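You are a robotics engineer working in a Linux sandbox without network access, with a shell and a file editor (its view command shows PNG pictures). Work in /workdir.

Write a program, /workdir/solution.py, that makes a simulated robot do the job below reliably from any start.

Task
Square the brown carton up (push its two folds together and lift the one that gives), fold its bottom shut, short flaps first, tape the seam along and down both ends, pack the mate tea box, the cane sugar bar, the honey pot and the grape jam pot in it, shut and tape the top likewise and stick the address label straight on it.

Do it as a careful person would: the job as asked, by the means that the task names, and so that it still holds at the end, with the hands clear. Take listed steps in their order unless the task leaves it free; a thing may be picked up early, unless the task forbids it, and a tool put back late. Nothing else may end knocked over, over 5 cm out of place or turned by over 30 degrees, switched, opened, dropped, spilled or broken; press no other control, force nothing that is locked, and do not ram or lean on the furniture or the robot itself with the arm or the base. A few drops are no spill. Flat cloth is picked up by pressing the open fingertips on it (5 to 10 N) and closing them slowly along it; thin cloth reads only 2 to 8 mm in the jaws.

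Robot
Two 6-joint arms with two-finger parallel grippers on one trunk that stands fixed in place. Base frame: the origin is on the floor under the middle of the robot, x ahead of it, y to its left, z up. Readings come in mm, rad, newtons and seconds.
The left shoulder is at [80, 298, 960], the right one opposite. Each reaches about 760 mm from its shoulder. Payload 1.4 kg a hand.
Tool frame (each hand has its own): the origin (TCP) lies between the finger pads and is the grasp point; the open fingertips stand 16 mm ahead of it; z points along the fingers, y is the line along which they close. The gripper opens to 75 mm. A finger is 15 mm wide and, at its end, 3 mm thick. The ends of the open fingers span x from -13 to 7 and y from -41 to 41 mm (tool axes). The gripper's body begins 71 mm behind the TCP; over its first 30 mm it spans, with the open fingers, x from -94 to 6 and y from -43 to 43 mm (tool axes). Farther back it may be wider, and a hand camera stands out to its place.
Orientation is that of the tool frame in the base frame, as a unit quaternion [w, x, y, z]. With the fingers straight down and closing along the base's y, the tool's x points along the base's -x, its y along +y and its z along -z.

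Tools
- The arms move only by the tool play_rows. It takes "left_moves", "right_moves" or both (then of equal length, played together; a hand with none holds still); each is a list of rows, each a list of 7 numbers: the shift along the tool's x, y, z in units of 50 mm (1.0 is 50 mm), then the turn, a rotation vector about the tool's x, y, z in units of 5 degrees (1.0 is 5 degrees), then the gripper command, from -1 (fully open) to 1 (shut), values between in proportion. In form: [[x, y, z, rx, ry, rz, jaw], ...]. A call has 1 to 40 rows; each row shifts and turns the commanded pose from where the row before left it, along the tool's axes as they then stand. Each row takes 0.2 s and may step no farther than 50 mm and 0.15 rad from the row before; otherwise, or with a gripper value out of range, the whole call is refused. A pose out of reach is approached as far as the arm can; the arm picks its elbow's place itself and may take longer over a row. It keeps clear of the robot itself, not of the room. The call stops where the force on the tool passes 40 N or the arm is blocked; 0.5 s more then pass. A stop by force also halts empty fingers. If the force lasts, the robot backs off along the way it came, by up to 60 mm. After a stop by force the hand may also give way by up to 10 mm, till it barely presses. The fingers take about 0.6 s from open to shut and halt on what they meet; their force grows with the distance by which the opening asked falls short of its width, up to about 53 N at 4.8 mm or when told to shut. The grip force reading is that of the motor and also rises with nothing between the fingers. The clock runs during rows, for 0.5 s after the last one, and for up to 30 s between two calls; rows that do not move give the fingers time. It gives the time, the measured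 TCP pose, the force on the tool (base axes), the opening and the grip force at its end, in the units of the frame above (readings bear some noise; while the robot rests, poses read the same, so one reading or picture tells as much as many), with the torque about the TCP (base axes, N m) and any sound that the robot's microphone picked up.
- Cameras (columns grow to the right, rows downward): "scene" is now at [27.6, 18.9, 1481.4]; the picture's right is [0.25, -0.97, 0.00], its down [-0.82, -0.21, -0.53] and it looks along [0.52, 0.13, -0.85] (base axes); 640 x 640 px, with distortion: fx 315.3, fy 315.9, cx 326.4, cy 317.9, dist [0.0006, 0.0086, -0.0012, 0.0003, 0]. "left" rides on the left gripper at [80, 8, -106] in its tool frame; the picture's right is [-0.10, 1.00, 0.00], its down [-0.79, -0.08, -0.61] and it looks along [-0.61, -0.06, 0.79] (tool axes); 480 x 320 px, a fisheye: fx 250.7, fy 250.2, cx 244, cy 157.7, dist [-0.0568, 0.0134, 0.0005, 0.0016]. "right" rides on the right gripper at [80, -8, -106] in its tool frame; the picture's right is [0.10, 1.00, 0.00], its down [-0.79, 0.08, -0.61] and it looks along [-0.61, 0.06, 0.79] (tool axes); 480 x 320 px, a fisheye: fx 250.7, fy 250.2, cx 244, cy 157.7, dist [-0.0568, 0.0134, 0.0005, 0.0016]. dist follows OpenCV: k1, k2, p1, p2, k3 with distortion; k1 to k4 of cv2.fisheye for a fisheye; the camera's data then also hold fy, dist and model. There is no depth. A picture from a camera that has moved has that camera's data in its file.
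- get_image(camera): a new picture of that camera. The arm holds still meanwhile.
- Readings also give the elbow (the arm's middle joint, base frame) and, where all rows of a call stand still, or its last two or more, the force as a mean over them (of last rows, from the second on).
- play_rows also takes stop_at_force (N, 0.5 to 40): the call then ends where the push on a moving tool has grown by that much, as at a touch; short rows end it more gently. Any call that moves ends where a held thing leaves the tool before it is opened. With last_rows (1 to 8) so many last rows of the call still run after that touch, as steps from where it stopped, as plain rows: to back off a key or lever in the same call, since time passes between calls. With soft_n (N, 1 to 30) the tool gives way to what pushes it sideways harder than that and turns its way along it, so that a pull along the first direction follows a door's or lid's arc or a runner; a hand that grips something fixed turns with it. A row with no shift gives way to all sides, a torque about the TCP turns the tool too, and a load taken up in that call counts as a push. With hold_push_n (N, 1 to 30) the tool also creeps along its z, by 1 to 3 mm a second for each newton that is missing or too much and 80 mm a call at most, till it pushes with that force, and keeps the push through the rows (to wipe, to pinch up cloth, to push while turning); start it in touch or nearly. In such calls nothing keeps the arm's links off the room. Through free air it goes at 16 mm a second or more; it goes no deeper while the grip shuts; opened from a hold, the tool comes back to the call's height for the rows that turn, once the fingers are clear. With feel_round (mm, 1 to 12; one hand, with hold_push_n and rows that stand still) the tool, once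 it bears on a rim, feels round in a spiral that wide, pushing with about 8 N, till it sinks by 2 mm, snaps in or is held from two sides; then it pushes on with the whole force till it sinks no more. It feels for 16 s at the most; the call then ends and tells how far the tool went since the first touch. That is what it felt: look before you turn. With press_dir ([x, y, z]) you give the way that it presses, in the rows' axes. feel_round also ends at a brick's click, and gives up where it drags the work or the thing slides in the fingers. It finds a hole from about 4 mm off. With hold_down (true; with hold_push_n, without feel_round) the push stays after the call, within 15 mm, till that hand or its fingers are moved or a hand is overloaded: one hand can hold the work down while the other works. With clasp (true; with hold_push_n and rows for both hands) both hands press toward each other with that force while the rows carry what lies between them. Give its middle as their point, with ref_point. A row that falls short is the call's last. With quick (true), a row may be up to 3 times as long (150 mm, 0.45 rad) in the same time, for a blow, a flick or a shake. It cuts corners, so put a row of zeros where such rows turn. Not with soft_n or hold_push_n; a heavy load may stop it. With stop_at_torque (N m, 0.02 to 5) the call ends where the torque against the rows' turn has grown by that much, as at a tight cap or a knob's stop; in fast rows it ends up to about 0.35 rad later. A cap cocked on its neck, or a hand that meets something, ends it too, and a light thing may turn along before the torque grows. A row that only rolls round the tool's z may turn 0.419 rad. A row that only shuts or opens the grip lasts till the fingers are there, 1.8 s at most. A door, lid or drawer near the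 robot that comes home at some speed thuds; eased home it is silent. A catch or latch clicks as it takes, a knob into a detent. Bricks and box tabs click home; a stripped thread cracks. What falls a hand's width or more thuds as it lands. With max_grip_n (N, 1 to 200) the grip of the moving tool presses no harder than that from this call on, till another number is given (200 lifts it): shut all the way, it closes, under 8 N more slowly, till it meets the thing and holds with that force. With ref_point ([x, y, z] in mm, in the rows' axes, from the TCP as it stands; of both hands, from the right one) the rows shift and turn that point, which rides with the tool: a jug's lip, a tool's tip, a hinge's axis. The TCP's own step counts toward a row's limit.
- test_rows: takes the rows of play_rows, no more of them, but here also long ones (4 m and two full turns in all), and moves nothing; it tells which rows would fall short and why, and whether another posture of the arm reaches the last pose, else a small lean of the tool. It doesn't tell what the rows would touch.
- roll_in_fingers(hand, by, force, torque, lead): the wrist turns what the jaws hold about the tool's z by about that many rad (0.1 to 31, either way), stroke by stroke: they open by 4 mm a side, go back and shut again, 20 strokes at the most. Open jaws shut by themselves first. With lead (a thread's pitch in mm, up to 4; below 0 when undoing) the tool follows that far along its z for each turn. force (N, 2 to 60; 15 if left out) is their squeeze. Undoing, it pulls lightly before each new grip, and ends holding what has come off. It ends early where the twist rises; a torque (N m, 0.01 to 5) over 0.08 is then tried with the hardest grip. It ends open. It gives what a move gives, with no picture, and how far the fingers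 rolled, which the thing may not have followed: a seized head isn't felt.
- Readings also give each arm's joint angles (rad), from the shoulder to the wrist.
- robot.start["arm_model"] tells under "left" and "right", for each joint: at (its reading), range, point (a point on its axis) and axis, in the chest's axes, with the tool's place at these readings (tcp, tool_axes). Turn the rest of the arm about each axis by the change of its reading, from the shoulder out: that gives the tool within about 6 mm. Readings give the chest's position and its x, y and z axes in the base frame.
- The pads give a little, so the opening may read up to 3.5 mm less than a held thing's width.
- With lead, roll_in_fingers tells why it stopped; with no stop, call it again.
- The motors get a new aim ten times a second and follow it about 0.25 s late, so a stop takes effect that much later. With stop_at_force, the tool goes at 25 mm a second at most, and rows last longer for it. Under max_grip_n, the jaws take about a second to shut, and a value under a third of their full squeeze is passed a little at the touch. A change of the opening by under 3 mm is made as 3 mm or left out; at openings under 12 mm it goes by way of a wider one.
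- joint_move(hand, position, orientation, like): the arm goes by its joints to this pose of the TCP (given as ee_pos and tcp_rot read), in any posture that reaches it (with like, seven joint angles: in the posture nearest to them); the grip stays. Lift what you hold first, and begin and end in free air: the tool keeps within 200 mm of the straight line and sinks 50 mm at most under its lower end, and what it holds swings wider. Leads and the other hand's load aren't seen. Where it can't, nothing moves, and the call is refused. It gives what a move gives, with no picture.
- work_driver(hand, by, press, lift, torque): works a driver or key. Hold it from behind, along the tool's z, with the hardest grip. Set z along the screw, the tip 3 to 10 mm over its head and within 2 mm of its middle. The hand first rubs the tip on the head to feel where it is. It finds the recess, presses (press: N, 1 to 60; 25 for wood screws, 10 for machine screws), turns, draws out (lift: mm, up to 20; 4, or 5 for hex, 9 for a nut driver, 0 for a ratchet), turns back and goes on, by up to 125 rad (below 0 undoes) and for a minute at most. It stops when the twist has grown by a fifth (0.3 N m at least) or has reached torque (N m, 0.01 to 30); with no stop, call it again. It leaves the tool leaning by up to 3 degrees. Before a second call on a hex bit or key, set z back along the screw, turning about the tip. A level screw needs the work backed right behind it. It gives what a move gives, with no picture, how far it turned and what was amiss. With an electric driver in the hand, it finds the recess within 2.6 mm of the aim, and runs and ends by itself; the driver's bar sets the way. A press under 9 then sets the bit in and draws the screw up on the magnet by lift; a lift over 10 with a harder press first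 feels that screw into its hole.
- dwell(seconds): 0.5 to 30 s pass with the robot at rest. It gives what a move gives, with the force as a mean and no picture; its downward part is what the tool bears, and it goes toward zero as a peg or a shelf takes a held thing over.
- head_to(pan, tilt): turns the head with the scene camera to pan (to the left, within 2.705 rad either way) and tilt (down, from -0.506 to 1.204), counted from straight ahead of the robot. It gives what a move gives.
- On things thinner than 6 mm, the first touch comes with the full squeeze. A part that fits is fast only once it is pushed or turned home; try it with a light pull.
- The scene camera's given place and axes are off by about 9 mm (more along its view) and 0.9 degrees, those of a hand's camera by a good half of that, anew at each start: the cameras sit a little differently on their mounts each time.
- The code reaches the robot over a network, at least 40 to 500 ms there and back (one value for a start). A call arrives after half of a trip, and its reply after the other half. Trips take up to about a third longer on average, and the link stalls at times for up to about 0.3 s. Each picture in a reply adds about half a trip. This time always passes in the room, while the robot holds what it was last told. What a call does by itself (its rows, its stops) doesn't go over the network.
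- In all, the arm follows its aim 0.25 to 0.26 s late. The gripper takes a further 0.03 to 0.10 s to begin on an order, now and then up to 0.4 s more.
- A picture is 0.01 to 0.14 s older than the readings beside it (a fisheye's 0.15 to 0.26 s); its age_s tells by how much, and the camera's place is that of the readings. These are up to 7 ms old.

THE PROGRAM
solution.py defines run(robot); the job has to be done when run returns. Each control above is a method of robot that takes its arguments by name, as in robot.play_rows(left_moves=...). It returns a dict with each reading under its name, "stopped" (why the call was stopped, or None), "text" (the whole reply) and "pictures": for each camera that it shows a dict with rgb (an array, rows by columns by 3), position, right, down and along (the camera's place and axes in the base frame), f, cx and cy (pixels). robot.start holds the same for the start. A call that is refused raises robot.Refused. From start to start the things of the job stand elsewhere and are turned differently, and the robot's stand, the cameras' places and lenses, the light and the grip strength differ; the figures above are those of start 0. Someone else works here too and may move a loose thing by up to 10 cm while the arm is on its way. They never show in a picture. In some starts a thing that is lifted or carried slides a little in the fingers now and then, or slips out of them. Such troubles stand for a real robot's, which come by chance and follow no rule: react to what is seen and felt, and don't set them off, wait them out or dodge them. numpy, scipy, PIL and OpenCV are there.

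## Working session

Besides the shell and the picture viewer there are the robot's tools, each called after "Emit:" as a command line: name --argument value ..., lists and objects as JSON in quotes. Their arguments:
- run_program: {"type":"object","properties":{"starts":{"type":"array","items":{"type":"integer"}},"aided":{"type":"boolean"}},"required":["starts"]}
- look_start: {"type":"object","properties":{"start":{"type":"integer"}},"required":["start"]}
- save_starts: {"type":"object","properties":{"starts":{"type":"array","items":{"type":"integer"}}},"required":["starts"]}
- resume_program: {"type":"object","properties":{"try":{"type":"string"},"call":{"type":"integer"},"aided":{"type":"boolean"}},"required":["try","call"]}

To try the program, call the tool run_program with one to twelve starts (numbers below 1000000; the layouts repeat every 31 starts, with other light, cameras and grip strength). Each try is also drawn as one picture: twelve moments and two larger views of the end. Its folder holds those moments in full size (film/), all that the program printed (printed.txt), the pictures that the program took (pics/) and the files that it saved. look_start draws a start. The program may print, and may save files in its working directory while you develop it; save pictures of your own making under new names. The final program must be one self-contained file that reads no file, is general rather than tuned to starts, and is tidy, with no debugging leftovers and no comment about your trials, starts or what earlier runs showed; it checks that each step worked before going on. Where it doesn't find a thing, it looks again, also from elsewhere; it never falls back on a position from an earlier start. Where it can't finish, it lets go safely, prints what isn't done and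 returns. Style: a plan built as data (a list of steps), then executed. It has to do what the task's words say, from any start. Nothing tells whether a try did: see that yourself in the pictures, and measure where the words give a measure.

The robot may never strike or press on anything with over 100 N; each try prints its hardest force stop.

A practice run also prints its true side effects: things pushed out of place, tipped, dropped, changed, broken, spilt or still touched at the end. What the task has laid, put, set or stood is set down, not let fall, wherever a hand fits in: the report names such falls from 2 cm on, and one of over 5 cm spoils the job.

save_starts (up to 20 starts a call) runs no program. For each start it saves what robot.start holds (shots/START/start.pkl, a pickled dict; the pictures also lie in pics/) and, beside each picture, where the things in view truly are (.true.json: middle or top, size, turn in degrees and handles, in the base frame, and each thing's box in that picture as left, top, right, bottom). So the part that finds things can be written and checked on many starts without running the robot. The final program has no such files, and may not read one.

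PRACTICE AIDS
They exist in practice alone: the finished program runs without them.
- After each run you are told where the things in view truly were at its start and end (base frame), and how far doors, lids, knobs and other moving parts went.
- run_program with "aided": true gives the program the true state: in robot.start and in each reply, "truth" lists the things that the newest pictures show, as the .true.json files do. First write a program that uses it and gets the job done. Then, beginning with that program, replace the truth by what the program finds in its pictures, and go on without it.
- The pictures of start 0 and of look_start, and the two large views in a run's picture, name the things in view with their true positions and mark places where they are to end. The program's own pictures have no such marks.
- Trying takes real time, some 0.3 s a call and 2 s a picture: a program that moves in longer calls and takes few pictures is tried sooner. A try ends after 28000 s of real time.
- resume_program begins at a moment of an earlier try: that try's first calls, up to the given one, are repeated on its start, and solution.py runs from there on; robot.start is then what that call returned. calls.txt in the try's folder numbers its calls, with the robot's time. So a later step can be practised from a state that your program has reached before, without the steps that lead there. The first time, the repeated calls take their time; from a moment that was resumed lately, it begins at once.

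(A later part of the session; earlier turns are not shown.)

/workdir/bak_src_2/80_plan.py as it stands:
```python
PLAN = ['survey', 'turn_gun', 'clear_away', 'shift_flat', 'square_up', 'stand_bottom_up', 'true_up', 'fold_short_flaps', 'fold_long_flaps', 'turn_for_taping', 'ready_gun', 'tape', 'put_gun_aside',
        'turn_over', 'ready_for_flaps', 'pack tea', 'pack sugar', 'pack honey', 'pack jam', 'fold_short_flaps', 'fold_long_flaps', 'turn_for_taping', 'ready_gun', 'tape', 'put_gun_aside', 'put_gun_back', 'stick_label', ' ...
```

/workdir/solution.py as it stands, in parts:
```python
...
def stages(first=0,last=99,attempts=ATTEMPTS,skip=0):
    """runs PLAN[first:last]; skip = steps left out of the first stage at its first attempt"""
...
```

```bash
cd /workdir; ls; wc -l src/*.py; cat dev/mk.sh; cat dev/harness.py; cat src/80_plan.py
```

```text
__pycache__
bak_src_1
bak_src_2
dev
pics
runs
shots
solution.py
src
start0
v
   123 src/10_geometry.py
    44 src/15_camera.py
   215 src/20_arm.py
   207 src/30_motion.py
   174 src/40_things.py
   326 src/50_vision.py
    76 src/55_eyes.py
   301 src/60_plans.py
   128 src/62_gun_plans.py
    69 src/64_goods_plans.py
    32 src/66_label_plans.py
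    88 src/70_job.py
   248 src/72_carton_steps.py
   205 src/74_tape_steps.py
    69 src/76_goods_steps.py
    49 src/78_label_steps.py
    77 src/80_plan.py
  2431 total
#!/bin/bash
# mk.sh files... : src + harness + files + stdin -> solution.py
cd /workdir; (cat src/*.py dev/harness.py "$@"; cat) > solution.py; python3 -m py_compile solution.py; date +%T


# ---- dev harness (not in the final program)
import pickle, sys, time, traceback, base64
np.set_printoptions(precision=1,suppress=True,linewidth=170)
OUT=open('out.txt','w')
def log(*a): print(*a,file=OUT,flush=True)
FRICTION = vec(0.5, 0.8, 0.8, 0.1, 0.08, 0.08)
def _push(self, hand, at=TIP):
    q = self.joints(hand)
    torque = STIFFNESS * (self.aimed(hand) - self.bearing_load(hand, q))
    lever = jacobian(hand, q, self.tip(hand, at))[:3].T
    return np.linalg.lstsq(lever / FRICTION[:, None], torque / FRICTION, rcond=None)[0]
Arms.push=_push
class Spy:
    def __init__(s,robot):
        s.r=robot; s.Refused=robot.Refused; s.start=robot.start; s.T={}; s.n=0; s.calls=[]; s.arms=None; s.snap=None; s.note(robot.start)
        if 'RESUME' in globals(): s.n=RESUME['n']; s.T=RESUME['T']; s.start=dict(RESUME['reply'])
    def note(s,r):
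        for t in r.get('truth',[]):
            o=s.T.get(t['name'])
            if o and 'carton' not in t['name'] and 'gun' not in t['name'] and 'centre' in t and t['centre'][2]<790 and np.linalg.norm(np.subtract(t['centre'],o['centre']))>7: log('#%d MOVED'%s.n,t['name'],np.round(o['centre']),'->',np.round(t['centre']),t.get('tilt'),'since',o['n'])
        for t in r.get('truth',[]): s.T[t['name'].replace('brown carton ','')]=dict(t,n=s.n)
    def __getattr__(s,name):
        def f(**kw):
            r=getattr(s.r,name)(**kw); s.n+=1; s.note(r); a=s.arms
            last=r if 'left_ee_pos' in r else a.reply
            s.calls.append(dict(n=s.n,name=name,kw=kw if name!='play_rows' else list(kw),T=dict(s.T),pictures=r.get('pictures'),truth=r.get('truth'),aim=dict(a.aim),asked=dict(a.asked),
                reply={k:v for k,v in last.items() if k not in('text','pictures','truth')},snap=s.snap and s.snap(),where=[f.name for f in traceback.extract_stack()[-7:-1]]))
            if r.get('stopped'): log('#%d STOP'%s.n,r['stopped'][:200])
            if 'thud' in r.get('heard',''): log('#%d HEARD'%s.n,r['heard'])
            for k in r:
                if 'out of reach' in k: log('#%d SHORT'%s.n,k[:5],r[k][:120])
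            return r
        return f
    def save(s): pickle.dump(dict(start=s.r.start,log=s.calls),open('log.pkl','wb'))
def pic(c): return SPY.arms.call('get_image',camera=c)['pictures'][c]
def true_carton(T=None):
    """z axis: toward the bottom flaps, or up when it stands; from the newest truth of any parts"""
    T=T or SPY.T; fl={k:v for k,v in T.items() if k.endswith('flap')}; new=max(v.get('n',0) for v in fl.values())
    from scipy.optimize import least_squares
    idx={'right':0,'left':1,'back':2,'front':3}
    th=max([(T[k].get('n',0),abs(180*(k[0]=='b')-T[k]['now'])) for k in ('right wall','left wall','back wall') if k in T])[1]
    def build(p):
        ang=lambda e:[T.get('%s %s flap'%(n,e),{'now':0})['now'] for n in idx]
        return Carton(p[:3],from_rotvec(p[3:]),ang('bottom'),ang('top'),th)
    def res(p):
        c=build(p); r=[]
        for k,v in T.items():
            w=k.split(); wt=1 if v.get('n',0)>=new else 1e-3
            if k=='brown carton': r+=list((c.wall(3)[0]-v['centre'])*wt)
            elif w[-1]=='wall': r+=list((c.wall(idx[w[0]])[0]-v['centre'])*wt)
            elif w[-1]=='flap':
                h,d,n=c.flap(idx[w[0]],v['now'],1 if w[1]=='bottom' else -1); r+=list((h-v['pivot'])*wt)+list((h+d*37.5-v['centre'])*wt)
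        return np.array(r)
    s=min((least_squares(res,np.r_[450,0,830,to_rotvec(rot_z(y)@r)]) for y in (-80,10,100,190) for r in (rot_x(0),rot_x(90),rot_x(170),rot_y(90),rot_y(-90))),key=lambda s:s.cost)
    c=build(s.x)
    if c.axes[2,2]<-.7: c=Carton(c.centre,c.axes*vec(1,-1,-1),[c.lower[i] for i in (0,1,3,2)],[c.upper[i] for i in (0,1,3,2)],180-th)
    return c
def cs(c): return 'C%s yaw %.0f up %s corner %.0f U%s L%s'%(c.centre.round().astype(int),bearing(c.axes[:,0]) if abs(c.axes[2,0])<.7 else bearing(c.axes[:,1])-90,(c.axes[:,2]*57.3).round().astype(int),c.corner,np.round(c.upper).astype(int),np.round(c.lower).astype(int))
def like(c,e):
    if e is None: return c
    o=[c,c.half_round(0)]
    if max(c.upper+c.lower)>80 and max(e.upper+e.lower)>80 and min(max(e.upper),max(e.lower))<30: o=[k for k in o if (max(k.lower)>80)==(max(e.lower)>80)] or o
    return max(o+[k.half_round(2) for k in o],key=lambda k:(k.axes*e.axes).sum())
def tru(T):
    return {k:vec(*(T[n]['centre']+rot_z(T[n]['yaw'])@vec(28,9.5,0)*(k=='gun'))[:2],T[n]['yaw']+90*(k=='label')) for k,n in TN.items() if n in T}
def perr(k,p,t): d=p-t; d[2]=wrap(d[2],{'gun':360,'label':360,'honey':.01,'jam':.01}.get(k,180)); return d
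def cerr(c):
    if not SPY.T: return ''
    t=like(true_carton(),c); return 'ERR %s %.0f %.0f %s'%((c.centre-t.centre).round().astype(int),wrap(bearing(c.axes[:,0])-bearing(t.axes[:,0])),c.corner-t.corner,np.round(vec(*c.upper)-t.upper).astype(int))
def freeze(v):
    if isinstance(v,dict): return {k:freeze(x) for k,x in v.items()}
    if isinstance(v,(list,tuple)): return [freeze(x) for x in v]
    if type(v).__name__ in globals() and hasattr(v,'__dict__'): return {'__c':type(v).__name__,**freeze(vars(v))}
    return v
def thaw(v):
    if isinstance(v,list): return [thaw(x) for x in v]
        d={k:thaw(x) for k,x in v.items() if k!='__c'}
        if '__c' not in v: return d
        o=object.__new__(globals()[v['__c']]); o.__dict__.update(d); return o
    return v
TN={'tea':'mate tea box','sugar':'cane sugar bar','honey':'honey pot','jam':'grape jam pot','label':'address label','gun':'red tape gun'}
def I(v): return str(np.round(v).astype(int)).replace('[ ','[')
def hands_rel(c):
    a=SPY.arms; return ' '.join('%s%s F%s w%.0f'%(h[0],I((a.tip(h)-c.centre)@c.axes),I(a.push(h)@c.axes),a.opening(h)) for h in HANDS if not a.is_parked(h))
def rel(say=''):
    pic('scene'); c=like(true_carton(),JOB.carton); log('#%d'%SPY.n,say,cs(c),hands_rel(c))
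_fit=fit_carton; FITS=[]
def fit_carton(view,e):
    r=_fit(view,e); SPY.calls[-1].setdefault('expected',[]).append(freeze(e)); FITS.append('%.0f/%.2f'%r[:2]); return r
_carton=Eyes.carton
def _c(self,g):
    FITS.clear()
    try: c=_carton(self,g)
    except Trouble: log('#%d'%SPY.n,'LOOK FAILED',*FITS,SPY.T and cs(true_carton())); raise
    log('#%d'%SPY.n,'LOOK',*FITS,cs(c),cerr(c),hands_rel(c)); return c
Eyes.carton=_c
_cal=Eyes.calibrate
def _k(self,*a): t=_cal(self,*a); log('calibrated %.2f'%t); return t
Eyes.calibrate=_k
def _wrap_look(kind):
    f=getattr(Look,kind)
    def g(self,view,*a):
        pose,shown=f(self,view,*a); name=([k for k,v in LOOKS.items() if v is self]+['stuck'])[0]; t=tru(SPY.T); tn='label' if name=='stuck' else name
        log('#%d'%SPY.n,kind,name,view.camera,I(pose),'%.2f'%shown,I(perr(tn,pose,t[tn])) if tn in t else ''); return pose,shown
    setattr(Look,kind,g)
_wrap_look('find'); _wrap_look('confirm')
_fg=fit_grip
def fit_grip(view,p,A,grip):
    g,s=_fg(view,p,A,grip); log('#%d'%SPY.n,'GRIP %.2f'%s,(g.tip-grip.tip).round(1),(to_rotvec(g.axes@grip.axes.T)/DEG).round(1)); return g,s
_to=Roller.to
def _t(self,x,z,pitch,push=vec(0,0,0)):
    a=self.arms; n=SPY.n
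    try: _to(self,x,z,pitch,push)
    finally:
        at=a.load['right'].at; log('#%d'%SPY.n,'roll',I([x,z,pitch]),I((a.tip('right',at)-self.carton.centre)@self.carton.axes),I(a.push('right',at)@self.carton.axes),a.reply.get('heard',''),'lag%.0f'%norm(place_of('left',a.aimed('left'))-a.tip('left')) if self.hold else '')
Roller.to=_t
_pack=pack
def pack(job,name):
    new=name not in job.packed; _pack(job,name)
    if new and SPY.T:
        t=SPY.T[TN[name]]; c=like(true_carton(),job.carton); log('packed',name,I((t['centre']-c.centre)@c.axes),round(wrap(t['yaw']-bearing(c.axes[:,0]),180)),t.get('tilt'),t['n'])
for _,st in PLAN:
    for k,s_ in enumerate(st):
        if isinstance(s_,partial): st[k]=partial(pack,**s_.keywords)
def snap():
    return base64.b64encode(pickle.dumps({k:freeze(v) for k,v in vars(JOB).items() if k not in('arms','eyes')}|{'_load':freeze(JOB.arms.load),'_cal':(dict(OFFSET),JOB.eyes.errors,JOB.eyes.mounts)})).decode()
def succeeds(job,steps,what):
    try:
        for step in steps:
            t,n=time.process_time(),SPY.n; step(job)
            if SPY.n>n: SPY.calls[-1]['snap']=snap(); log('== #%d'%SPY.n,getattr(step,'__name__','pack'),'done t=%d cpu %d'%(SPY.arms.reply['time_s'],time.process_time()-t))
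    except Exception as e:
        log('#%d'%SPY.n,'TROUBLE' if isinstance(e,Trouble) else 'CRASH',what+':',e,[(f.name,f.lineno) for f in traceback.extract_tb(sys.exc_info()[2])][-4:]); print('Trouble',what,e); SPY.save()
        return False
    return True
def stages(first=0,last=99,attempts=ATTEMPTS,skip=0):
    """runs PLAN[first:last]; skip = steps left out of the first stage at its first attempt"""
    job=JOB
    for number,(what,steps) in list(enumerate(PLAN))[first:last]:
        for job.attempt in range(attempts):
            if succeeds(job,[free_hands,take_stock_again]+steps if job.attempt else steps[skip*(number==first):],what): break
        else:
            succeeds(job,[free_hands],'free the hands'); log('GAVE UP',what); return
    log('FINISHED')
def dev_run(robot,main):
    global SPY,JOB,RESUME
    if 'RESUMES' in globals(): RESUME=min(RESUMES,key=lambda r:abs(r['reply']['time_s']-robot.start['time_s']) if 'time_s' in robot.start else 0)
    SPY=Spy(robot); a=Arms(SPY); SPY.arms=a; JOB=Job(a,Eyes(a) if 'RESUME' not in globals() else object.__new__(Eyes)); JOB.eyes.arms=a; SPY.snap=snap
    if 'RESUME' in globals():
        a.aim={h:np.array(v) for h,v in RESUME['aim'].items()}; a.asked=RESUME['asked']
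        if RESUME['snap']:
            d=thaw(pickle.loads(base64.b64decode(RESUME['snap']))); a.load=d.pop('_load'); off,JOB.eyes.errors,JOB.eyes.mounts=d.pop('_cal'); [set_offset(h,off[h]) for h in HANDS]; vars(JOB).update(d)
    try: main(a)
    except Exception:
        log("CRASH",repr(sys.exc_info()[1]),[(f.name,f.lineno) for f in traceback.extract_tb(sys.exc_info()[2])][-4:]); print('CRASH')
    finally: SPY.save()
def run(robot): dev_run(robot,main)
# ---------------------------------------------------------------- the plan
# Each stage is a list of steps. After a trouble the hands are freed, and the stage is gone through anew.

SHUTTING = [bring_within_reach, fold_short_flaps, fold_long_flaps]
TAPING = [turn_for_taping, ready_gun, tape_seam]
PLAN = [("find the things", [survey]),
        ("lay the tape gun ready", [turn_gun]),
        ("make room for the work", [clear_away]),
        ("square the carton up", [shift_flat, square_up, stand_bottom_up, true_up]),
        ("fold the bottom shut", SHUTTING),
        ("tape the bottom", TAPING + [note_bottom_taped]),
        ("turn the carton over", [put_gun_aside, upend, set_on_bottom]),
        *[("pack the " + name, [bring_within_reach, partial(pack, name=name)]) for name in GOODS],
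        ("fold the top shut", SHUTTING),
        ("tape the top", TAPING),
        ("put the tape gun back", [put_gun_aside, put_gun_back]),
        ("stick the label on", [stick_label, smooth_label])]
ATTEMPTS = 5


def draw_off(job, hand):
    """Takes a hand off whatever it was at; it keeps hold of a load."""
    arms, load = job.arms, job.arms.load[hand]
    if load and not load.is_held(arms.opening(hand)):
        job.poses[load.name], arms.load[hand] = vec(*arms.tip(hand)[:2], 0), None
    if arms.is_parked(hand):
        return
    arms.relax(hand)
    if arms.load[hand]:
        arms.shift({hand: Z * np.clip(TABLE + 300 - arms.tip(hand, load.centre)[2], 0, 200)})
    else:
        opening = arms.opening(hand)
        arms.grip(min(opening + 30 * (opening > 1), FULL_OPENING), hand, max_grip_n=200)
        arms.shift({hand: Z * 35 - arms.pose(hand)[1][:, 2] * 50})


def free_hands(job):
    """Takes the hands off their work, puts back what they hold and parks them."""
    arms = job.arms
    for hand in sorted(HANDS, key=lambda hand: not arms.load[hand]):
        draw_off(job, hand)
    for hand, load in list(arms.load.items()):
        if isinstance(load, GunGrip):
            lay_gun(job, job.gun_home if job.gun_ready is None else job.gun_ready)
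        elif load:
            set_down(job, hand, load.way_back)
    job.park()


def take_stock_again(job):
    if job.carton and job.label_on is None:
        job.look_at_carton()
        job.poses |= find_things(job.eyes.look(), job.poses, job.carton)


def succeeds(job, steps, what):
    try:
        for step in steps:
            step(job)
    except Trouble as trouble:
        print(f"Trouble in trying to {what}: {trouble}.")
        return False
    return True


def run(robot):
    arms = Arms(robot)
    job = Job(arms, Eyes(arms))
    for number, (what, steps) in enumerate(PLAN):
        for job.attempt in range(ATTEMPTS):
            if succeeds(job, [free_hands, take_stock_again] * bool(job.attempt) + steps, what):
                break
        else:
            succeeds(job, [free_hands], "free the hands")
            print("Not done:", "; ".join(what for what, _ in PLAN[number:]) + ".")
            return
    print("The carton is packed, taped and labelled.")
```

```bash
cd /workdir; dev/mk.sh <<'EOF'
def main(a): stages()
EOF
tail -3 solution.py
```

```text
16:14:29
    finally: SPY.save()
def run(robot): dev_run(robot,main)
def main(a): stages()
```

Emit:
run_program --starts '[0,10,13,17,22]' --aided true

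```text
start 0: the program ran to its end; ended at 1093 s after 482 calls; force stops 0; side effects: none; picture: runs/103_start0/film.png
truly, at the start (base frame, mm): mate tea box middle [347.0, 433.0, 761.0], turned -77.0 degrees; brown carton inside top [416.0, 163.0, 818.0], turned -98.0 degrees; cane sugar bar middle [457.0, 488.0, 758.0], turned -33.0 degrees; honey pot middle [359.0, -201.0, 763.0], turned 124.0 degrees; grape jam pot middle [531.0, -196.0, 763.0], turned -28.0 degrees; address label middle [633.0, 322.0, 815.0], turned -121.0 degrees; brown carton back bottom flap middle [352.0, 20.0, 751.0], turned to 0.0 degrees (shut 90.0, open 0.0); brown carton back wall middle [440.0, 8.0, 751.0], turned to 178.0 degrees (shut 90.0, open 0.0); brown carton left bottom flap middle [381.0, 203.0, 748.0], turned to 0.0 degrees (shut 90.0, open 0.0); brown carton front bottom flap middle [373.0, 169.0, 742.0], turned to 0.0 degrees (shut 90.0, open 0.0); brown carton left wall middle [465.0, 192.0, 748.0], turned to 2.0 degrees (shut 90.0, open 0.0); brown carton back top flap middle [528.0, -4.0, 751.0], turned to 0.0 degrees (shut 90.0, open 0.0); brown carton left top flap middle [550.0, 180.0, 748.0], turned to 0.0 degrees (shut 90.0, open 0.0); brown carton front top flap middle [549.0, 145.0, 742.0], turned to 0.0 degrees (shut 90.0, open 0.0); label feeder middle [655.0, 308.0, 777.0], turned -121.0 degrees
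truly, at the end (base frame, mm): brown carton middle [360.0, -44.0, 792.0], turned 108.0 degrees; mate tea box middle [487.0, -60.0, 768.0], turned 107.0 degrees; cane sugar bar middle [419.0, -88.0, 765.0], turned -74.0 degrees; honey pot middle [396.0, 44.0, 770.0], turned -100.0 degrees; grape jam pot middle [596.0, -371.0, 763.0], turned -47.0 degrees; address label middle [633.0, 322.0, 815.0], turned -121.0 degrees; red tape gun middle [499.0, -533.0, 769.0], turned 39.0 degrees; brown carton left top flap middle [468.0, -127.0, 877.0], turned to 1.1 degrees (shut 90.0, open 0.0); brown carton right top flap middle [400.0, 84.0, 877.0], turned to 1.0 degrees (shut 90.0, open 0.0); brown carton front top flap middle [360.0, -45.0, 881.0], turned to -0.9 degrees (shut 90.0, open 0.0); brown carton left wall middle [468.0, -128.0, 792.0], turned to 90.4 degrees (shut 90.0, open 0.0)
truly, parts that move: brown carton back bottom flap turns from 90 (shut) to 0 (open) degrees: 0 at the start, -1.6 to 90.3 on the way, 90 at the end; brown carton back wall turns from 90 (shut) to 0 (open) degrees: 178 at the start, 45 to 178 on the way, 89.6 at the end; brown carton left bottom flap turns from 90 (shut) to 0 (open) degrees: 0 at the start, -1.3 to 139.5 on the way, 89.8 at the end; brown carton front bottom flap turns from 90 (shut) to 0 (open) degrees: 0 at the start, -1.5 to 90.3 on the way, 90 at the end; brown carton left wall turns from 90 (shut) to 0 (open) degrees: 2 at the start, 2 to 135 on the way, 90.4 at the end; brown carton back top flap turns from 90 (shut) to 0 (open) degrees: 0 at the start, -0.4 to 1.5 on the way, -0.3 at the end; brown carton left top flap turns from 90 (shut) to 0 (open) degrees: 0 at the start, -2 to 2.6 on the way, 1.1 at the end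; brown carton front top flap turns from 90 (shut) to 0 (open) degrees: 0 at the start, -0.9 to 4.2 on the way, -0.9 at the end
Trouble pack the honey stopped in row 5 (right hand): the held thing left the tool; the commanded pose is now the measured one
Trouble pack the jam stopped in row 1 (right hand): the held thing left the tool; the commanded pose is now the measured one
Trouble pack the jam the fingers missed the jam
Trouble pack the jam the fingers missed the jam
Trouble pack the jam the fingers missed the jam
Trouble pack the jam stopped in row 1 (right hand): the held thing left the tool; the commanded pose is now the measured one

start 10: the program ran to its end; ended at 1674 s after 767 calls; force stops 0; side effects: none; picture: runs/103_start10/film.png
truly, at the start (base frame, mm): brown carton middle [517.0, 30.0, 742.0], turned -89.0 degrees; mate tea box middle [491.0, 473.0, 761.0], turned 149.0 degrees; brown carton inside top [472.0, 30.0, 818.0], turned -89.0 degrees; cane sugar bar middle [453.0, 306.0, 758.0], turned -35.0 degrees; honey pot middle [399.0, -278.0, 763.0], turned -11.0 degrees; grape jam pot middle [507.0, -296.0, 763.0], turned 139.0 degrees; address label middle [599.0, 282.0, 815.0], turned -73.0 degrees; brown carton back bottom flap middle [430.0, -121.0, 751.0], turned to 0.0 degrees (shut 90.0, open 0.0); brown carton front bottom flap middle [428.0, 29.0, 742.0], turned to 0.0 degrees (shut 90.0, open 0.0); brown carton left bottom flap middle [431.0, 64.0, 748.0], turned to 0.0 degrees (shut 90.0, open 0.0); brown carton back wall middle [519.0, -120.0, 751.0], turned to 178.0 degrees (shut 90.0, open 0.0); brown carton left wall middle [516.0, 65.0, 748.0], turned to 2.0 degrees (shut 90.0, open 0.0);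 brown carton back top flap middle [608.0, -118.0, 751.0], turned to 0.0 degrees (shut 90.0, open 0.0); brown carton front top flap middle [605.0, 32.0, 742.0], turned to 0.0 degrees (shut 90.0, open 0.0); brown carton left top flap middle [601.0, 67.0, 748.0], turned to 0.0 degrees (shut 90.0, open 0.0)
truly, at the end (base frame, mm): brown carton middle [404.0, -106.0, 792.0], turned 143.0 degrees; address label middle [355.0, 440.0, 740.0], turned 22.0 degrees; red tape gun middle [503.0, -415.0, 769.0], turned 1.0 degrees; brown carton front top flap middle [427.0, -75.0, 843.0], turned to 90.2 degrees (shut 90.0, open 0.0)
truly, parts that move: brown carton back bottom flap turns from 90 (shut) to 0 (open) degrees: 0 at the start, -3.7 to 90.3 on the way, 90 at the end; brown carton front bottom flap turns from 90 (shut) to 0 (open) degrees: 0 at the start, -12 to 90.3 on the way, 90 at the end; brown carton left bottom flap turns from 90 (shut) to 0 (open) degrees: 0 at the start, 0 to 144.7 on the way, 89.7 at the end; brown carton back wall turns from 90 (shut) to 0 (open) degrees: 178 at the start, 45 to 178 on the way, 89.9 at the end; brown carton left wall turns from 90 (shut) to 0 (open) degrees: 2 at the start, 2 to 135 on the way, 90.1 at the end; brown carton back top flap turns from 90 (shut) to 0 (open) degrees: 0 at the start, -5.2 to 90.3 on the way, 90.1 at the end; brown carton front top flap turns from 90 (shut) to 0 (open) degrees: 0 at the start, -11.4 to 90.3 on the way, 90.2 at the end; brown carton left top flap turns from 90 (shut) to 0 (open) degrees: 0 at the start, -5.3 to 126.3 on the way, 89.9 at the end
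Trouble square the carton up the carton is not square
Trouble square the carton up the carton is not square
Trouble pack the tea the tea met something on its way down
Trouble stick the label on the label is not on the carton
Trouble stick the label on the label is not on the carton
Trouble stick the label on the label is not on the carton
Trouble stick the label on the label is not on the carton
Trouble stick the label on the label is not on the carton

start 13: the program ran to its end; ended at 2001 s after 782 calls; force stops 0; side effects: none; picture: runs/103_start13/film.png
truly, at the start (base frame, mm): brown carton middle [398.0, -43.0, 742.0], turned 5.0 degrees; mate tea box middle [384.0, 538.0, 761.0], turned 137.0 degrees; brown carton inside top [401.0, -87.0, 818.0], turned 5.0 degrees; cane sugar bar middle [446.0, 395.0, 758.0], turned 134.0 degrees; honey pot middle [386.0, -247.0, 763.0], turned 178.0 degrees; grape jam pot middle [498.0, -239.0, 763.0], turned 57.0 degrees; address label middle [405.0, 239.0, 815.0], turned -112.0 degrees; label feeder middle [430.0, 229.0, 777.0], turned -112.0 degrees; brown carton left bottom flap middle [369.0, -130.0, 748.0], turned to 0.0 degrees (shut 90.0, open 0.0); brown carton left wall middle [363.0, -45.0, 748.0], turned to 2.0 degrees (shut 90.0, open 0.0); brown carton front bottom flap middle [405.0, -131.0, 742.0], turned to 0.0 degrees (shut 90.0, open 0.0); brown carton left top flap middle [356.0, 39.0, 748.0], turned to 0.0 degrees (shut 90.0, open 0.0); brown carton front top flap middle [391.0, 46.0, 742.0], turned to 0.0 degrees (shut 90.0, open 0.0); brown carton back bottom flap middle [554.0, -119.0, 751.0], turned to 0.0 degrees (shut 90.0, open 0.0); brown carton back wall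 middle [547.0, -31.0, 751.0], turned to 178.0 degrees (shut 90.0, open 0.0); brown carton back top flap middle [540.0, 58.0, 751.0], turned to 0.0 degrees (shut 90.0, open 0.0)
truly, at the end (base frame, mm): brown carton middle [393.0, -73.0, 792.0], turned 150.0 degrees; brown carton inside top [431.0, -7.0, 748.0], turned 150.0 degrees; cane sugar bar middle [466.0, -63.0, 765.0], turned 146.0 degrees; address label middle [442.0, 22.0, 845.0], turned -121.0 degrees; red tape gun middle [446.0, -367.0, 769.0], turned 2.0 degrees; label feeder middle [430.0, 229.0, 777.0], turned -111.0 degrees
truly, parts that move: brown carton left bottom flap turns from 90 (shut) to 0 (open) degrees: 0 at the start, 0 to 147.6 on the way, 89.7 at the end; brown carton left wall turns from 90 (shut) to 0 (open) degrees: 2 at the start, 2 to 135 on the way, 88.5 at the end; brown carton front bottom flap turns from 90 (shut) to 0 (open) degrees: 0 at the start, -1.5 to 90.3 on the way, 90 at the end; brown carton left top flap turns from 90 (shut) to 0 (open) degrees: 0 at the start, -0.6 to 125.2 on the way, 90 at the end; brown carton front top flap turns from 90 (shut) to 0 (open) degrees: 0 at the start, -10.8 to 90.3 on the way, 90.1 at the end; brown carton back bottom flap turns from 90 (shut) to 0 (open) degrees: 0 at the start, -2.7 to 90.3 on the way, 90 at the end; brown carton back wall turns from 90 (shut) to 0 (open) degrees: 178 at the start, 45 to 178 on the way, 91.4 at the end; brown carton back top flap turns from 90 (shut) to 0 (open) degrees: 0 at the start, -4.7 to 90.3 on the way, 90.1 at the end
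Trouble square the carton up stopped in row 2 (left hand): the arm was blocked (hand on something outside); the commanded pose is now the measured one
Trouble square the carton up the carton is not square
Trouble fold the bottom shut a short flap stands open
Trouble fold the bottom shut a short flap stands open
Trouble fold the bottom shut a short flap stands open
Trouble fold the bottom shut a short flap stands open
Trouble tape the bottom the tape tore
Trouble fold the top shut a short flap stands open
Trouble fold the top shut a long flap stands open

start 17: the program ran to its end; ended at 413 s after 226 calls; force stops 0; side effects: none; picture: runs/103_start17/film.png
truly, at the start (base frame, mm): brown carton middle [502.0, 126.0, 742.0], turned -73.0 degrees; mate tea box middle [474.0, 324.0, 761.0], turned -43.0 degrees; brown carton inside top [460.0, 113.0, 818.0], turned -73.0 degrees; cane sugar bar middle [500.0, 505.0, 758.0], turned 80.0 degrees; honey pot middle [414.0, -195.0, 763.0], turned -102.0 degrees; grape jam pot middle [546.0, -199.0, 763.0], turned -103.0 degrees; address label middle [688.0, 361.0, 815.0], turned -68.0 degrees; red tape gun middle [553.0, -316.0, 769.0], turned 2.0 degrees; brown carton right bottom flap middle [475.0, -75.0, 744.0], turned to -0.0 degrees (shut 90.0, open 0.0); brown carton back bottom flap middle [461.0, -43.0, 751.0], turned to 0.0 degrees (shut 90.0, open 0.0)
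truly, at the end (base frame, mm): brown carton middle [503.0, 107.0, 742.0], turned -70.0 degrees; mate tea box middle [407.0, 425.0, 761.0], turned 21.0 degrees; brown carton inside top [461.0, 92.0, 818.0], turned -70.0 degrees; cane sugar bar middle [500.0, 505.0, 758.0], turned 80.0 degrees; honey pot middle [488.0, -326.0, 763.0], turned -122.0 degrees; grape jam pot middle [586.0, -326.0, 763.0], turned -122.0 degrees; address label middle [688.0, 361.0, 815.0], turned -68.0 degrees; red tape gun middle [506.0, -533.0, 769.0], turned 40.0 degrees
truly, parts that move: brown carton right bottom flap turns from 90 (shut) to 0 (open) degrees: -0 at the start, -0 to -0 on the way, -0 at the end; brown carton back bottom flap turns from 90 (shut) to 0 (open) degrees: 0 at the start, 0 to 0.1 on the way, 0.1 at the end; brown carton left wall turns from 90 (shut) to 0 (open) degrees: 2 at the start, 2 to 2 on the way, 2 at the end; brown carton left bottom flap turns from 90 (shut) to 0 (open) degrees: 0 at the start, 0 to 0 on the way, 0 at the end; brown carton left top flap turns from 90 (shut) to 0 (open) degrees: 0 at the start, 0 to 0 on the way, 0 at the end; brown carton front bottom flap turns from 90 (shut) to 0 (open) degrees: 0 at the start, 0 to 0 on the way, 0 at the end; brown carton front top flap turns from 90 (shut) to 0 (open) degrees: 0 at the start, 0 to 0 on the way, 0 at the end; brown carton back wall turns from 90 (shut) to 0 (open) degrees: 178 at the start, 178 to 178 on the way, 178 at the end
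Trouble square the carton up the carton stayed flat
Trouble square the carton up a finger missed its fold
Trouble square the carton up the carton stayed flat
Trouble square the carton up the carton stayed flat
Trouble square the carton up the carton stayed flat

start 22: the program ran to its end; ended at 351 s after 193 calls; force stops 0; side effects: none; picture: runs/103_start22/film.png
truly, at the start (base frame, mm): mate tea box middle [398.0, 176.0, 761.0], turned -141.0 degrees; brown carton inside top [494.0, -1.0, 818.0], turned -119.0 degrees; cane sugar bar middle [526.0, 342.0, 758.0], turned -47.0 degrees; honey pot middle [386.0, -330.0, 763.0], turned 79.0 degrees; grape jam pot middle [526.0, -347.0, 763.0], turned -152.0 degrees; address label middle [636.0, 203.0, 815.0], turned -92.0 degrees; brown carton back bottom flap middle [383.0, -111.0, 751.0], turned to 0.0 degrees (shut 90.0, open 0.0); brown carton back wall middle [461.0, -154.0, 751.0], turned to 178.0 degrees (shut 90.0, open 0.0); brown carton front bottom flap middle [455.0, 20.0, 742.0], turned to 0.0 degrees (shut 90.0, open 0.0); brown carton left bottom flap middle [475.0, 49.0, 748.0], turned to 0.0 degrees (shut 90.0, open 0.0); brown carton back top flap middle [539.0, -196.0, 751.0], turned to 0.0 degrees (shut 90.0, open 0.0); brown carton left wall middle [550.0, 8.0, 748.0], turned to 2.0 degrees (shut 90.0, open 0.0); brown carton front top flap middle [611.0, -65.0, 742.0], turned to 0.0 degrees (shut 90.0, open 0.0); brown carton left top flap middle [624.0, -32.0, 748.0], turned to 0.0 degrees (shut 90.0, open 0.0); label feeder middle [662.0, 202.0, 777.0], turned -92.0 degrees; red tape gun middle [503.0, -466.0, 769.0], turned 2.0 degrees
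truly, at the end (base frame, mm): brown carton middle [533.0, -22.0, 742.0], turned -119.0 degrees; mate tea box middle [394.0, 180.0, 761.0], turned -139.0 degrees; brown carton inside top [494.0, -1.0, 818.0], turned -119.0 degrees; cane sugar bar middle [527.0, 342.0, 758.0], turned -47.0 degrees; honey pot middle [386.0, -330.0, 763.0], turned 79.0 degrees; grape jam pot middle [526.0, -347.0, 763.0], turned -152.0 degrees; address label middle [636.0, 203.0, 815.0], turned -92.0 degrees; red tape gun middle [523.0, -529.0, 769.0], turned 40.0 degrees; brown carton right bottom flap middle [369.0, -144.0, 744.0], turned to -0.0 degrees (shut 90.0, open 0.0); brown carton right wall middle [444.0, -185.0, 744.0], turned to 2.0 degrees (shut 90.0, open 0.0)
truly, parts that move: brown carton back bottom flap turns from 90 (shut) to 0 (open) degrees: 0 at the start, 0 to 0 on the way, 0 at the end; brown carton back wall turns from 90 (shut) to 0 (open) degrees: 178 at the start, 178 to 178 on the way, 178 at the end; brown carton front bottom flap turns from 90 (shut) to 0 (open) degrees: 0 at the start, 0 to 0 on the way, 0 at the end; brown carton left bottom flap turns from 90 (shut) to 0 (open) degrees: 0 at the start, 0 to 0 on the way, 0 at the end; brown carton back top flap turns from 90 (shut) to 0 (open) degrees: 0 at the start, 0 to 0 on the way, 0 at the end; brown carton left wall turns from 90 (shut) to 0 (open) degrees: 2 at the start, 2 to 2 on the way, 2 at the end; brown carton front top flap turns from 90 (shut) to 0 (open) degrees: 0 at the start, 0 to 0 on the way, 0 at the end; brown carton left top flap turns from 90 (shut) to 0 (open) degrees: 0 at the start, 0 to 0 on the way, 0 at the end
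Trouble make room for the work the tea met something on its way down
Trouble make room for the work the tea met something on its way down
Trouble make room for the work the tea met something on its way down
Trouble make room for the work the tea met something on its way down
Trouble make room for the work the tea met something on its way down
```

```bash
cd /workdir; for s in 17 22; do echo "=== $s"; cut -c1-230 runs/103_start$s/out.txt; done
```

```text
=== 17
#4 find flat scene [531  48 108] 0.43 
#4 find tea scene [476 317 138] 0.84 [2 -7  1]
#4 find sugar scene [503 497  78] 0.78 [3 -8 -2]
#4 find honey scene [415 -195    0] 0.81 [1 0 0]
#4 find jam scene [545 -200    0] 0.75 [-1 -1  0]
#4 find label scene [690 355  22] 0.96 [2 -6  0]
#4 find gun scene [591 -304    0] 0.49 [10  2 -2]
calibrated 0.45
#31 find flat scene [524  55 109] 0.56 
#31 find tea scene [471 325 138] 0.72 [-3  1  1]
#31 find sugar scene [498 508  79] 0.92 [-2  3 -1]
#31 find honey scene [410 -195    0] 0.83 [-4  0  0]
#31 find jam scene [541 -199    0] 0.75 [-5  0  0]
#31 find label scene [687 363  22] 0.92 [-1  2  0]
#31 find gun scene [586 -305    1] 0.50 [6  1 -1]
== #31 survey done t=61 cpu 18
#32 find gun scene [586 -305    1] 0.50 [5  1 -1]
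#45 find gun scene [526 -504   41] 0.45 [5 4 1]
== #45 turn_gun done t=100 cpu 1
#46 find tea scene [471 325 138] 0.73 [-3  1  1]
#48 confirm tea left [473 321 137] 0.99 [-1 -3  0]
#50 confirm tea left [474 322 137] 0.99 [0 -2  0]
#61 MOVED mate tea box [406. 425. 793.] -> [407. 426. 769.] 1 since 60
#67 find honey scene [410 -196    0] 0.87 [-4 -1  0]
#69 confirm honey right [409 -192    0] 0.62 [-5  3  0]
#71 confirm honey right [407 -193    0] 0.53 [-7  2  0]
#83 MOVED honey pot [ 487. -325.  795.] -> [ 488. -325.  773.] 1 since 82
#85 MOVED honey pot [ 487. -325.  770.] -> [ 488. -325.  763.] 1 since 84
#89 find jam scene [541 -199    0] 0.76 [-5  0  0]
#91 confirm jam right [545 -197    0] 0.72 [-1  2  0]
#93 confirm jam right [541 -199    0] 0.71 [-5  0  0]
#104 MOVED grape jam pot [ 584. -326.  790.] -> [ 586. -326.  771.] 0 since 103
== #108 clear_away done t=184 cpu 11
#132 LOOK 355/0.94 355/0.94 C[529  46 745] yaw -71 up [-54 -19   0] corner 2 U[0 0 0 0] L[0 0 0 0] ERR [ 3  0 -3] 0 0 [0 0 0 0] 
#132 TROUBLE square the carton up: the carton stayed flat [('succeeds', 2564), ('square_up', 1864)]
#133 LOOK 356/0.94 C[529  46 745] yaw -71 up [-54 -19   0] corner 2 U[0 0 0 0] L[0 0 0 0] ERR [ 3  0 -3] 0 0 [0 0 0 0] 
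#134 find tea scene [404 427  20] 0.75 [-3  2 -1]
#134 find sugar scene [498 508  79] 0.85 [-2  3 -1]
#134 find honey scene [486 -327    0] 0.87 [-2 -1  0]
#134 find jam scene [582 -326    0] 0.75 [-4  0  0]
#134 find label scene [687 363  22] 0.93 [-1  2  0]
#134 find gun scene [526 -504   40] 0.51 [5 3 0]
== #134 take_stock_again done t=229 cpu 3
#144 TROUBLE square the carton up: a finger missed its fold [('succeeds', 2564), ('square_up', 1856)]
== #152 free_hands done t=270 cpu 0
#153 LOOK 356/0.94 356/0.94 C[529  46 745] yaw -71 up [-54 -19   0] corner 2 U[0 0 0 0] L[0 0 0 0] ERR [ 3  0 -3] 0 0 [0 0 0 0] 
#154 find tea scene [404 427  20] 0.72 [-3  2 -1]
#154 find sugar scene [498 508  79] 0.84 [-2  3 -1]
#154 find honey scene [486 -327    0] 0.89 [-2 -1  0]
#154 find jam scene [582 -326    0] 0.76 [-4  0  0]
#154 find label scene [687 363  22] 0.93 [-1  2  0]
#154 find gun scene [527 -504   40] 0.52 [5 4 0]
== #154 take_stock_again done t=270 cpu 4
#178 LOOK 359/0.94 359/0.94 C[525  58 745] yaw -71 up [-54 -18   0] corner 2 U[0 0 0 0] L[0 0 0 0] ERR [3 2 7] 0 0 [0 0 0 0] 
#178 TROUBLE square the carton up: the carton stayed flat [('succeeds', 2564), ('square_up', 1864)]
#179 LOOK 358/0.94 C[525  58 745] yaw -71 up [-54 -18   0] corner 2 U[0 0 0 0] L[0 0 0 0] ERR [3 2 7] 0 0 [0 0 0 0] 
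#180 find tea scene [404 427  20] 0.73 [-3  2 -1]
#180 find sugar scene [498 508  79] 0.83 [-2  3 -1]
#180 find honey scene [486 -327    0] 0.89 [-2 -1  0]
#180 find jam scene [582 -326    0] 0.76 [-4  0  0]
#180 find label scene [687 363  22] 0.94 [-1  2  0]
#180 find gun scene [527 -504   40] 0.52 [5 4 0]
== #180 take_stock_again done t=315 cpu 4
#202 LOOK 355/0.94 355/0.94 C[529  46 745] yaw -71 up [-54 -19   0] corner 2 U[0 0 0 0] L[0 0 0 0] ERR [ 3  0 -3] 0 0 [0 0 0 0] 
#202 TROUBLE square the carton up: the carton stayed flat [('succeeds', 2564), ('square_up', 1864)]
#203 LOOK 356/0.94 C[529  46 745] yaw -71 up [-54 -19   0] corner 2 U[-1  0  0  0] L[0 0 0 0] ERR [ 3  0 -3] 0 0 [-1  0  0  0] 
#204 find tea scene [404 427  20] 0.74 [-3  2 -1]
#204 find sugar scene [498 508  79] 0.83 [-2  3 -1]
#204 find honey scene [486 -327    0] 0.89 [-2 -1  0]
#204 find jam scene [582 -326    0] 0.76 [-4  0  0]
#204 find label scene [687 363  22] 0.93 [-1  2  0]
#204 find gun scene [527 -504   40] 0.53 [5 3 0]
== #204 take_stock_again done t=364 cpu 3
#226 LOOK 353/0.94 354/0.94 C[532  36 745] yaw -70 up [-54 -19   0] corner 2 U[-1  0  0 -1] L[0 0 0 0] ERR [ 3  0 -3] 0 0 [-1  0  0 -1] 
#226 TROUBLE square the carton up: the carton stayed flat [('succeeds', 2564), ('square_up', 1864)]
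GAVE UP square the carton up
=== 22
#4 find flat scene [503 -99  63] 0.65 
#4 find tea scene [406 171  40] 0.62 [8 -5  1]
#4 find sugar scene [733 245 176] 0.39 [207 -97  43]
#4 find honey scene [387 -340    0] 0.94 [ 1 -10   0]
#4 find jam scene [528 -358    0] 0.86 [ 2 -11   0]
#4 find label scene [674 -201   85] 0.40 [ 38 -404   87]
#4 find gun scene [541 -468   -1] 0.50 [10 -12  -3]
calibrated 0.37
#31 find flat scene [496 -91  63] 0.57 
#31 find tea scene [395 178  40] 0.62 [-3  2  1]
#31 find sugar scene [674 254   2] 0.25 [148 -88  49]
#31 find honey scene [383 -332    0] 0.95 [-3 -2  0]
#31 find jam scene [522 -347    0] 0.84 [-4  0  0]
#31 find label scene [666 -188   85] 0.39 [ 30 -391   87]
#31 find gun scene [536 -455    0] 0.45 [5  1 -2]
#32 find sugar scene [673 254   2] 0.25 [147 -88  49]
#34 find sugar right [709  88  58] 0.03 [183 -254  -75]
#36 find sugar right [729 -42  87] 0.31 [203 -384  -46]
== #36 survey done t=87 cpu 19
#38 find gun scene [536 -455    0] 0.46 [6  1 -2]
#51 find gun scene [541 -498   38] 0.46 [3  6 -2]
== #51 turn_gun done t=115 cpu 1
#52 find tea scene [395 178  41] 0.62 [-3  2  2]
#54 confirm tea left [397 176  39] 0.96 [-1  0  0]
#56 confirm tea left [398 176  39] 0.97 [0 0 0]
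#68 TROUBLE make room for the work: the tea met something on its way down [('succeeds', 2564), ('clear_away', 2293), ('park_goods', 2280), ('set_down', 2270)]
#72 MOVED mate tea box [396. 180. 830.] -> [398. 178. 766.] 0 since 71
== #77 free_hands done t=159 cpu 0
#78 LOOK 406/0.95 C[495 -87 748] yaw -119 up [-50  27   0] corner 4 U[0 0 0 0] L[0 0 0 0] ERR [-2  1  3] 1 2 [0 0 0 0] 
#79 find tea scene [396 178  41] 0.62 [-2  1  2]
#79 find sugar scene [675 254   2] 0.27 [149 -88  49]
#79 find honey scene [383 -332    0] 0.95 [-3 -2  0]
#79 find jam scene [522 -346    0] 0.84 [-4  1  0]
#79 find label scene [666 -188   85] 0.40 [ 30 -391   87]
#79 find gun scene [541 -498   38] 0.47 [3  6 -2]
== #79 take_stock_again done t=159 cpu 3
#80 find tea scene [395 179  40] 0.64 [-3  2  1]
#82 confirm tea left [398 178  39] 0.97 [0 1 0]
#84 confirm tea left [398 177  39] 0.97 [0 0 0]
#96 TROUBLE make room for the work: the tea met something on its way down [('succeeds', 2564), ('clear_away', 2293), ('park_goods', 2280), ('set_down', 2270)]
#100 MOVED mate tea box [396. 179. 831.] -> [397. 177. 766.] 0 since 99
== #105 free_hands done t=206 cpu 0
#106 LOOK 406/0.95 C[495 -87 748] yaw -119 up [-50  27   0] corner 4 U[0 0 0 0] L[0 0 0 0] ERR [-2  1  3] 1 2 [0 0 0 0] 
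#107 find tea scene [395 179  41] 0.61 [-3  2  1]
#107 find sugar scene [675 254   1] 0.26 [149 -88  48]
#107 find honey scene [383 -332    0] 0.95 [-3 -2  0]
#107 find jam scene [522 -346    0] 0.84 [-4  1  0]
#107 find label scene [666 -187   85] 0.41 [ 30 -390   87]
#107 find gun scene [541 -498   38] 0.47 [3  6 -2]
== #107 take_stock_again done t=206 cpu 3
#108 find tea scene [395 179  41] 0.61 [-3  2  1]
#110 confirm tea left [396 178  40] 0.97 [-2  1  0]
#112 confirm tea left [397 178  40] 0.96 [-1  1  0]
#125 TROUBLE make room for the work: the tea met something on its way down [('succeeds', 2564), ('clear_away', 2293), ('park_goods', 2280), ('set_down', 2270)]
#129 MOVED mate tea box [393. 180. 831.] -> [396. 179. 766.] 0 since 128
== #134 free_hands done t=254 cpu 0
#135 LOOK 406/0.95 C[495 -87 748] yaw -119 up [-50  27   0] corner 4 U[ 0  0  1 -1] L[0 0 0 0] ERR [-2  1  4] 1 2 [ 0  0  1 -1] 
#136 find tea scene [393 180  41] 0.62 [-3  1  1]
#136 find sugar scene [718 254 176] 0.40 [192 -88  43]
#136 find honey scene [383 -331    0] 0.95 [-3 -1  0]
#136 find jam scene [522 -346    0] 0.83 [-4  1  0]
#136 find label scene [665 -189   85] 0.40 [ 29 -392   87]
#136 find gun scene [541 -498   38] 0.48 [3  6 -2]
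== #136 take_stock_again done t=254 cpu 3
#137 find tea scene [393 180  41] 0.62 [-3  1  1]
#139 confirm tea left [395 180  41] 0.97 [-1  1  1]
#141 confirm tea left [395 179  40] 0.97 [-1  0  0]
#153 TROUBLE make room for the work: the tea met something on its way down [('succeeds', 2564), ('clear_away', 2293), ('park_goods', 2280), ('set_down', 2270)]
#157 MOVED mate tea box [392. 181. 831.] -> [395. 180. 767.] 0 since 156
== #162 free_hands done t=301 cpu 0
#163 LOOK 407/0.95 C[495 -87 748] yaw -119 up [-50  27   0] corner 4 U[ 0  1  1 -1] L[0 0 0 0] ERR [-2  1  3] 1 2 [ 0  1  1 -1] 
#164 find tea scene [393 181  42] 0.62 [-2  1  1]
#164 find sugar scene [718 254 177] 0.40 [191 -88  44]
#164 find honey scene [383 -331    0] 0.95 [-3 -1  0]
#164 find jam scene [522 -346    0] 0.78 [-4  1  0]
#164 find label scene [666 -187   85] 0.40 [ 30 -390   87]
#164 find gun scene [541 -498   38] 0.46 [3  6 -2]
== #164 take_stock_again done t=301 cpu 3
#165 find tea scene [392 181  42] 0.63 [-3  1  1]
#167 confirm tea left [395 180  41] 0.97 [0 0 0]
#169 confirm tea left [395 180  41] 0.98 [0 0 0]
#184 TROUBLE make room for the work: the tea met something on its way down [('succeeds', 2564), ('clear_away', 2293), ('park_goods', 2280), ('set_down', 2270)]
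#188 MOVED mate tea box [393. 182. 830.] -> [395. 181. 766.] 0 since 187
== #193 free_hands done t=351 cpu 0
GAVE UP make room for the work
```

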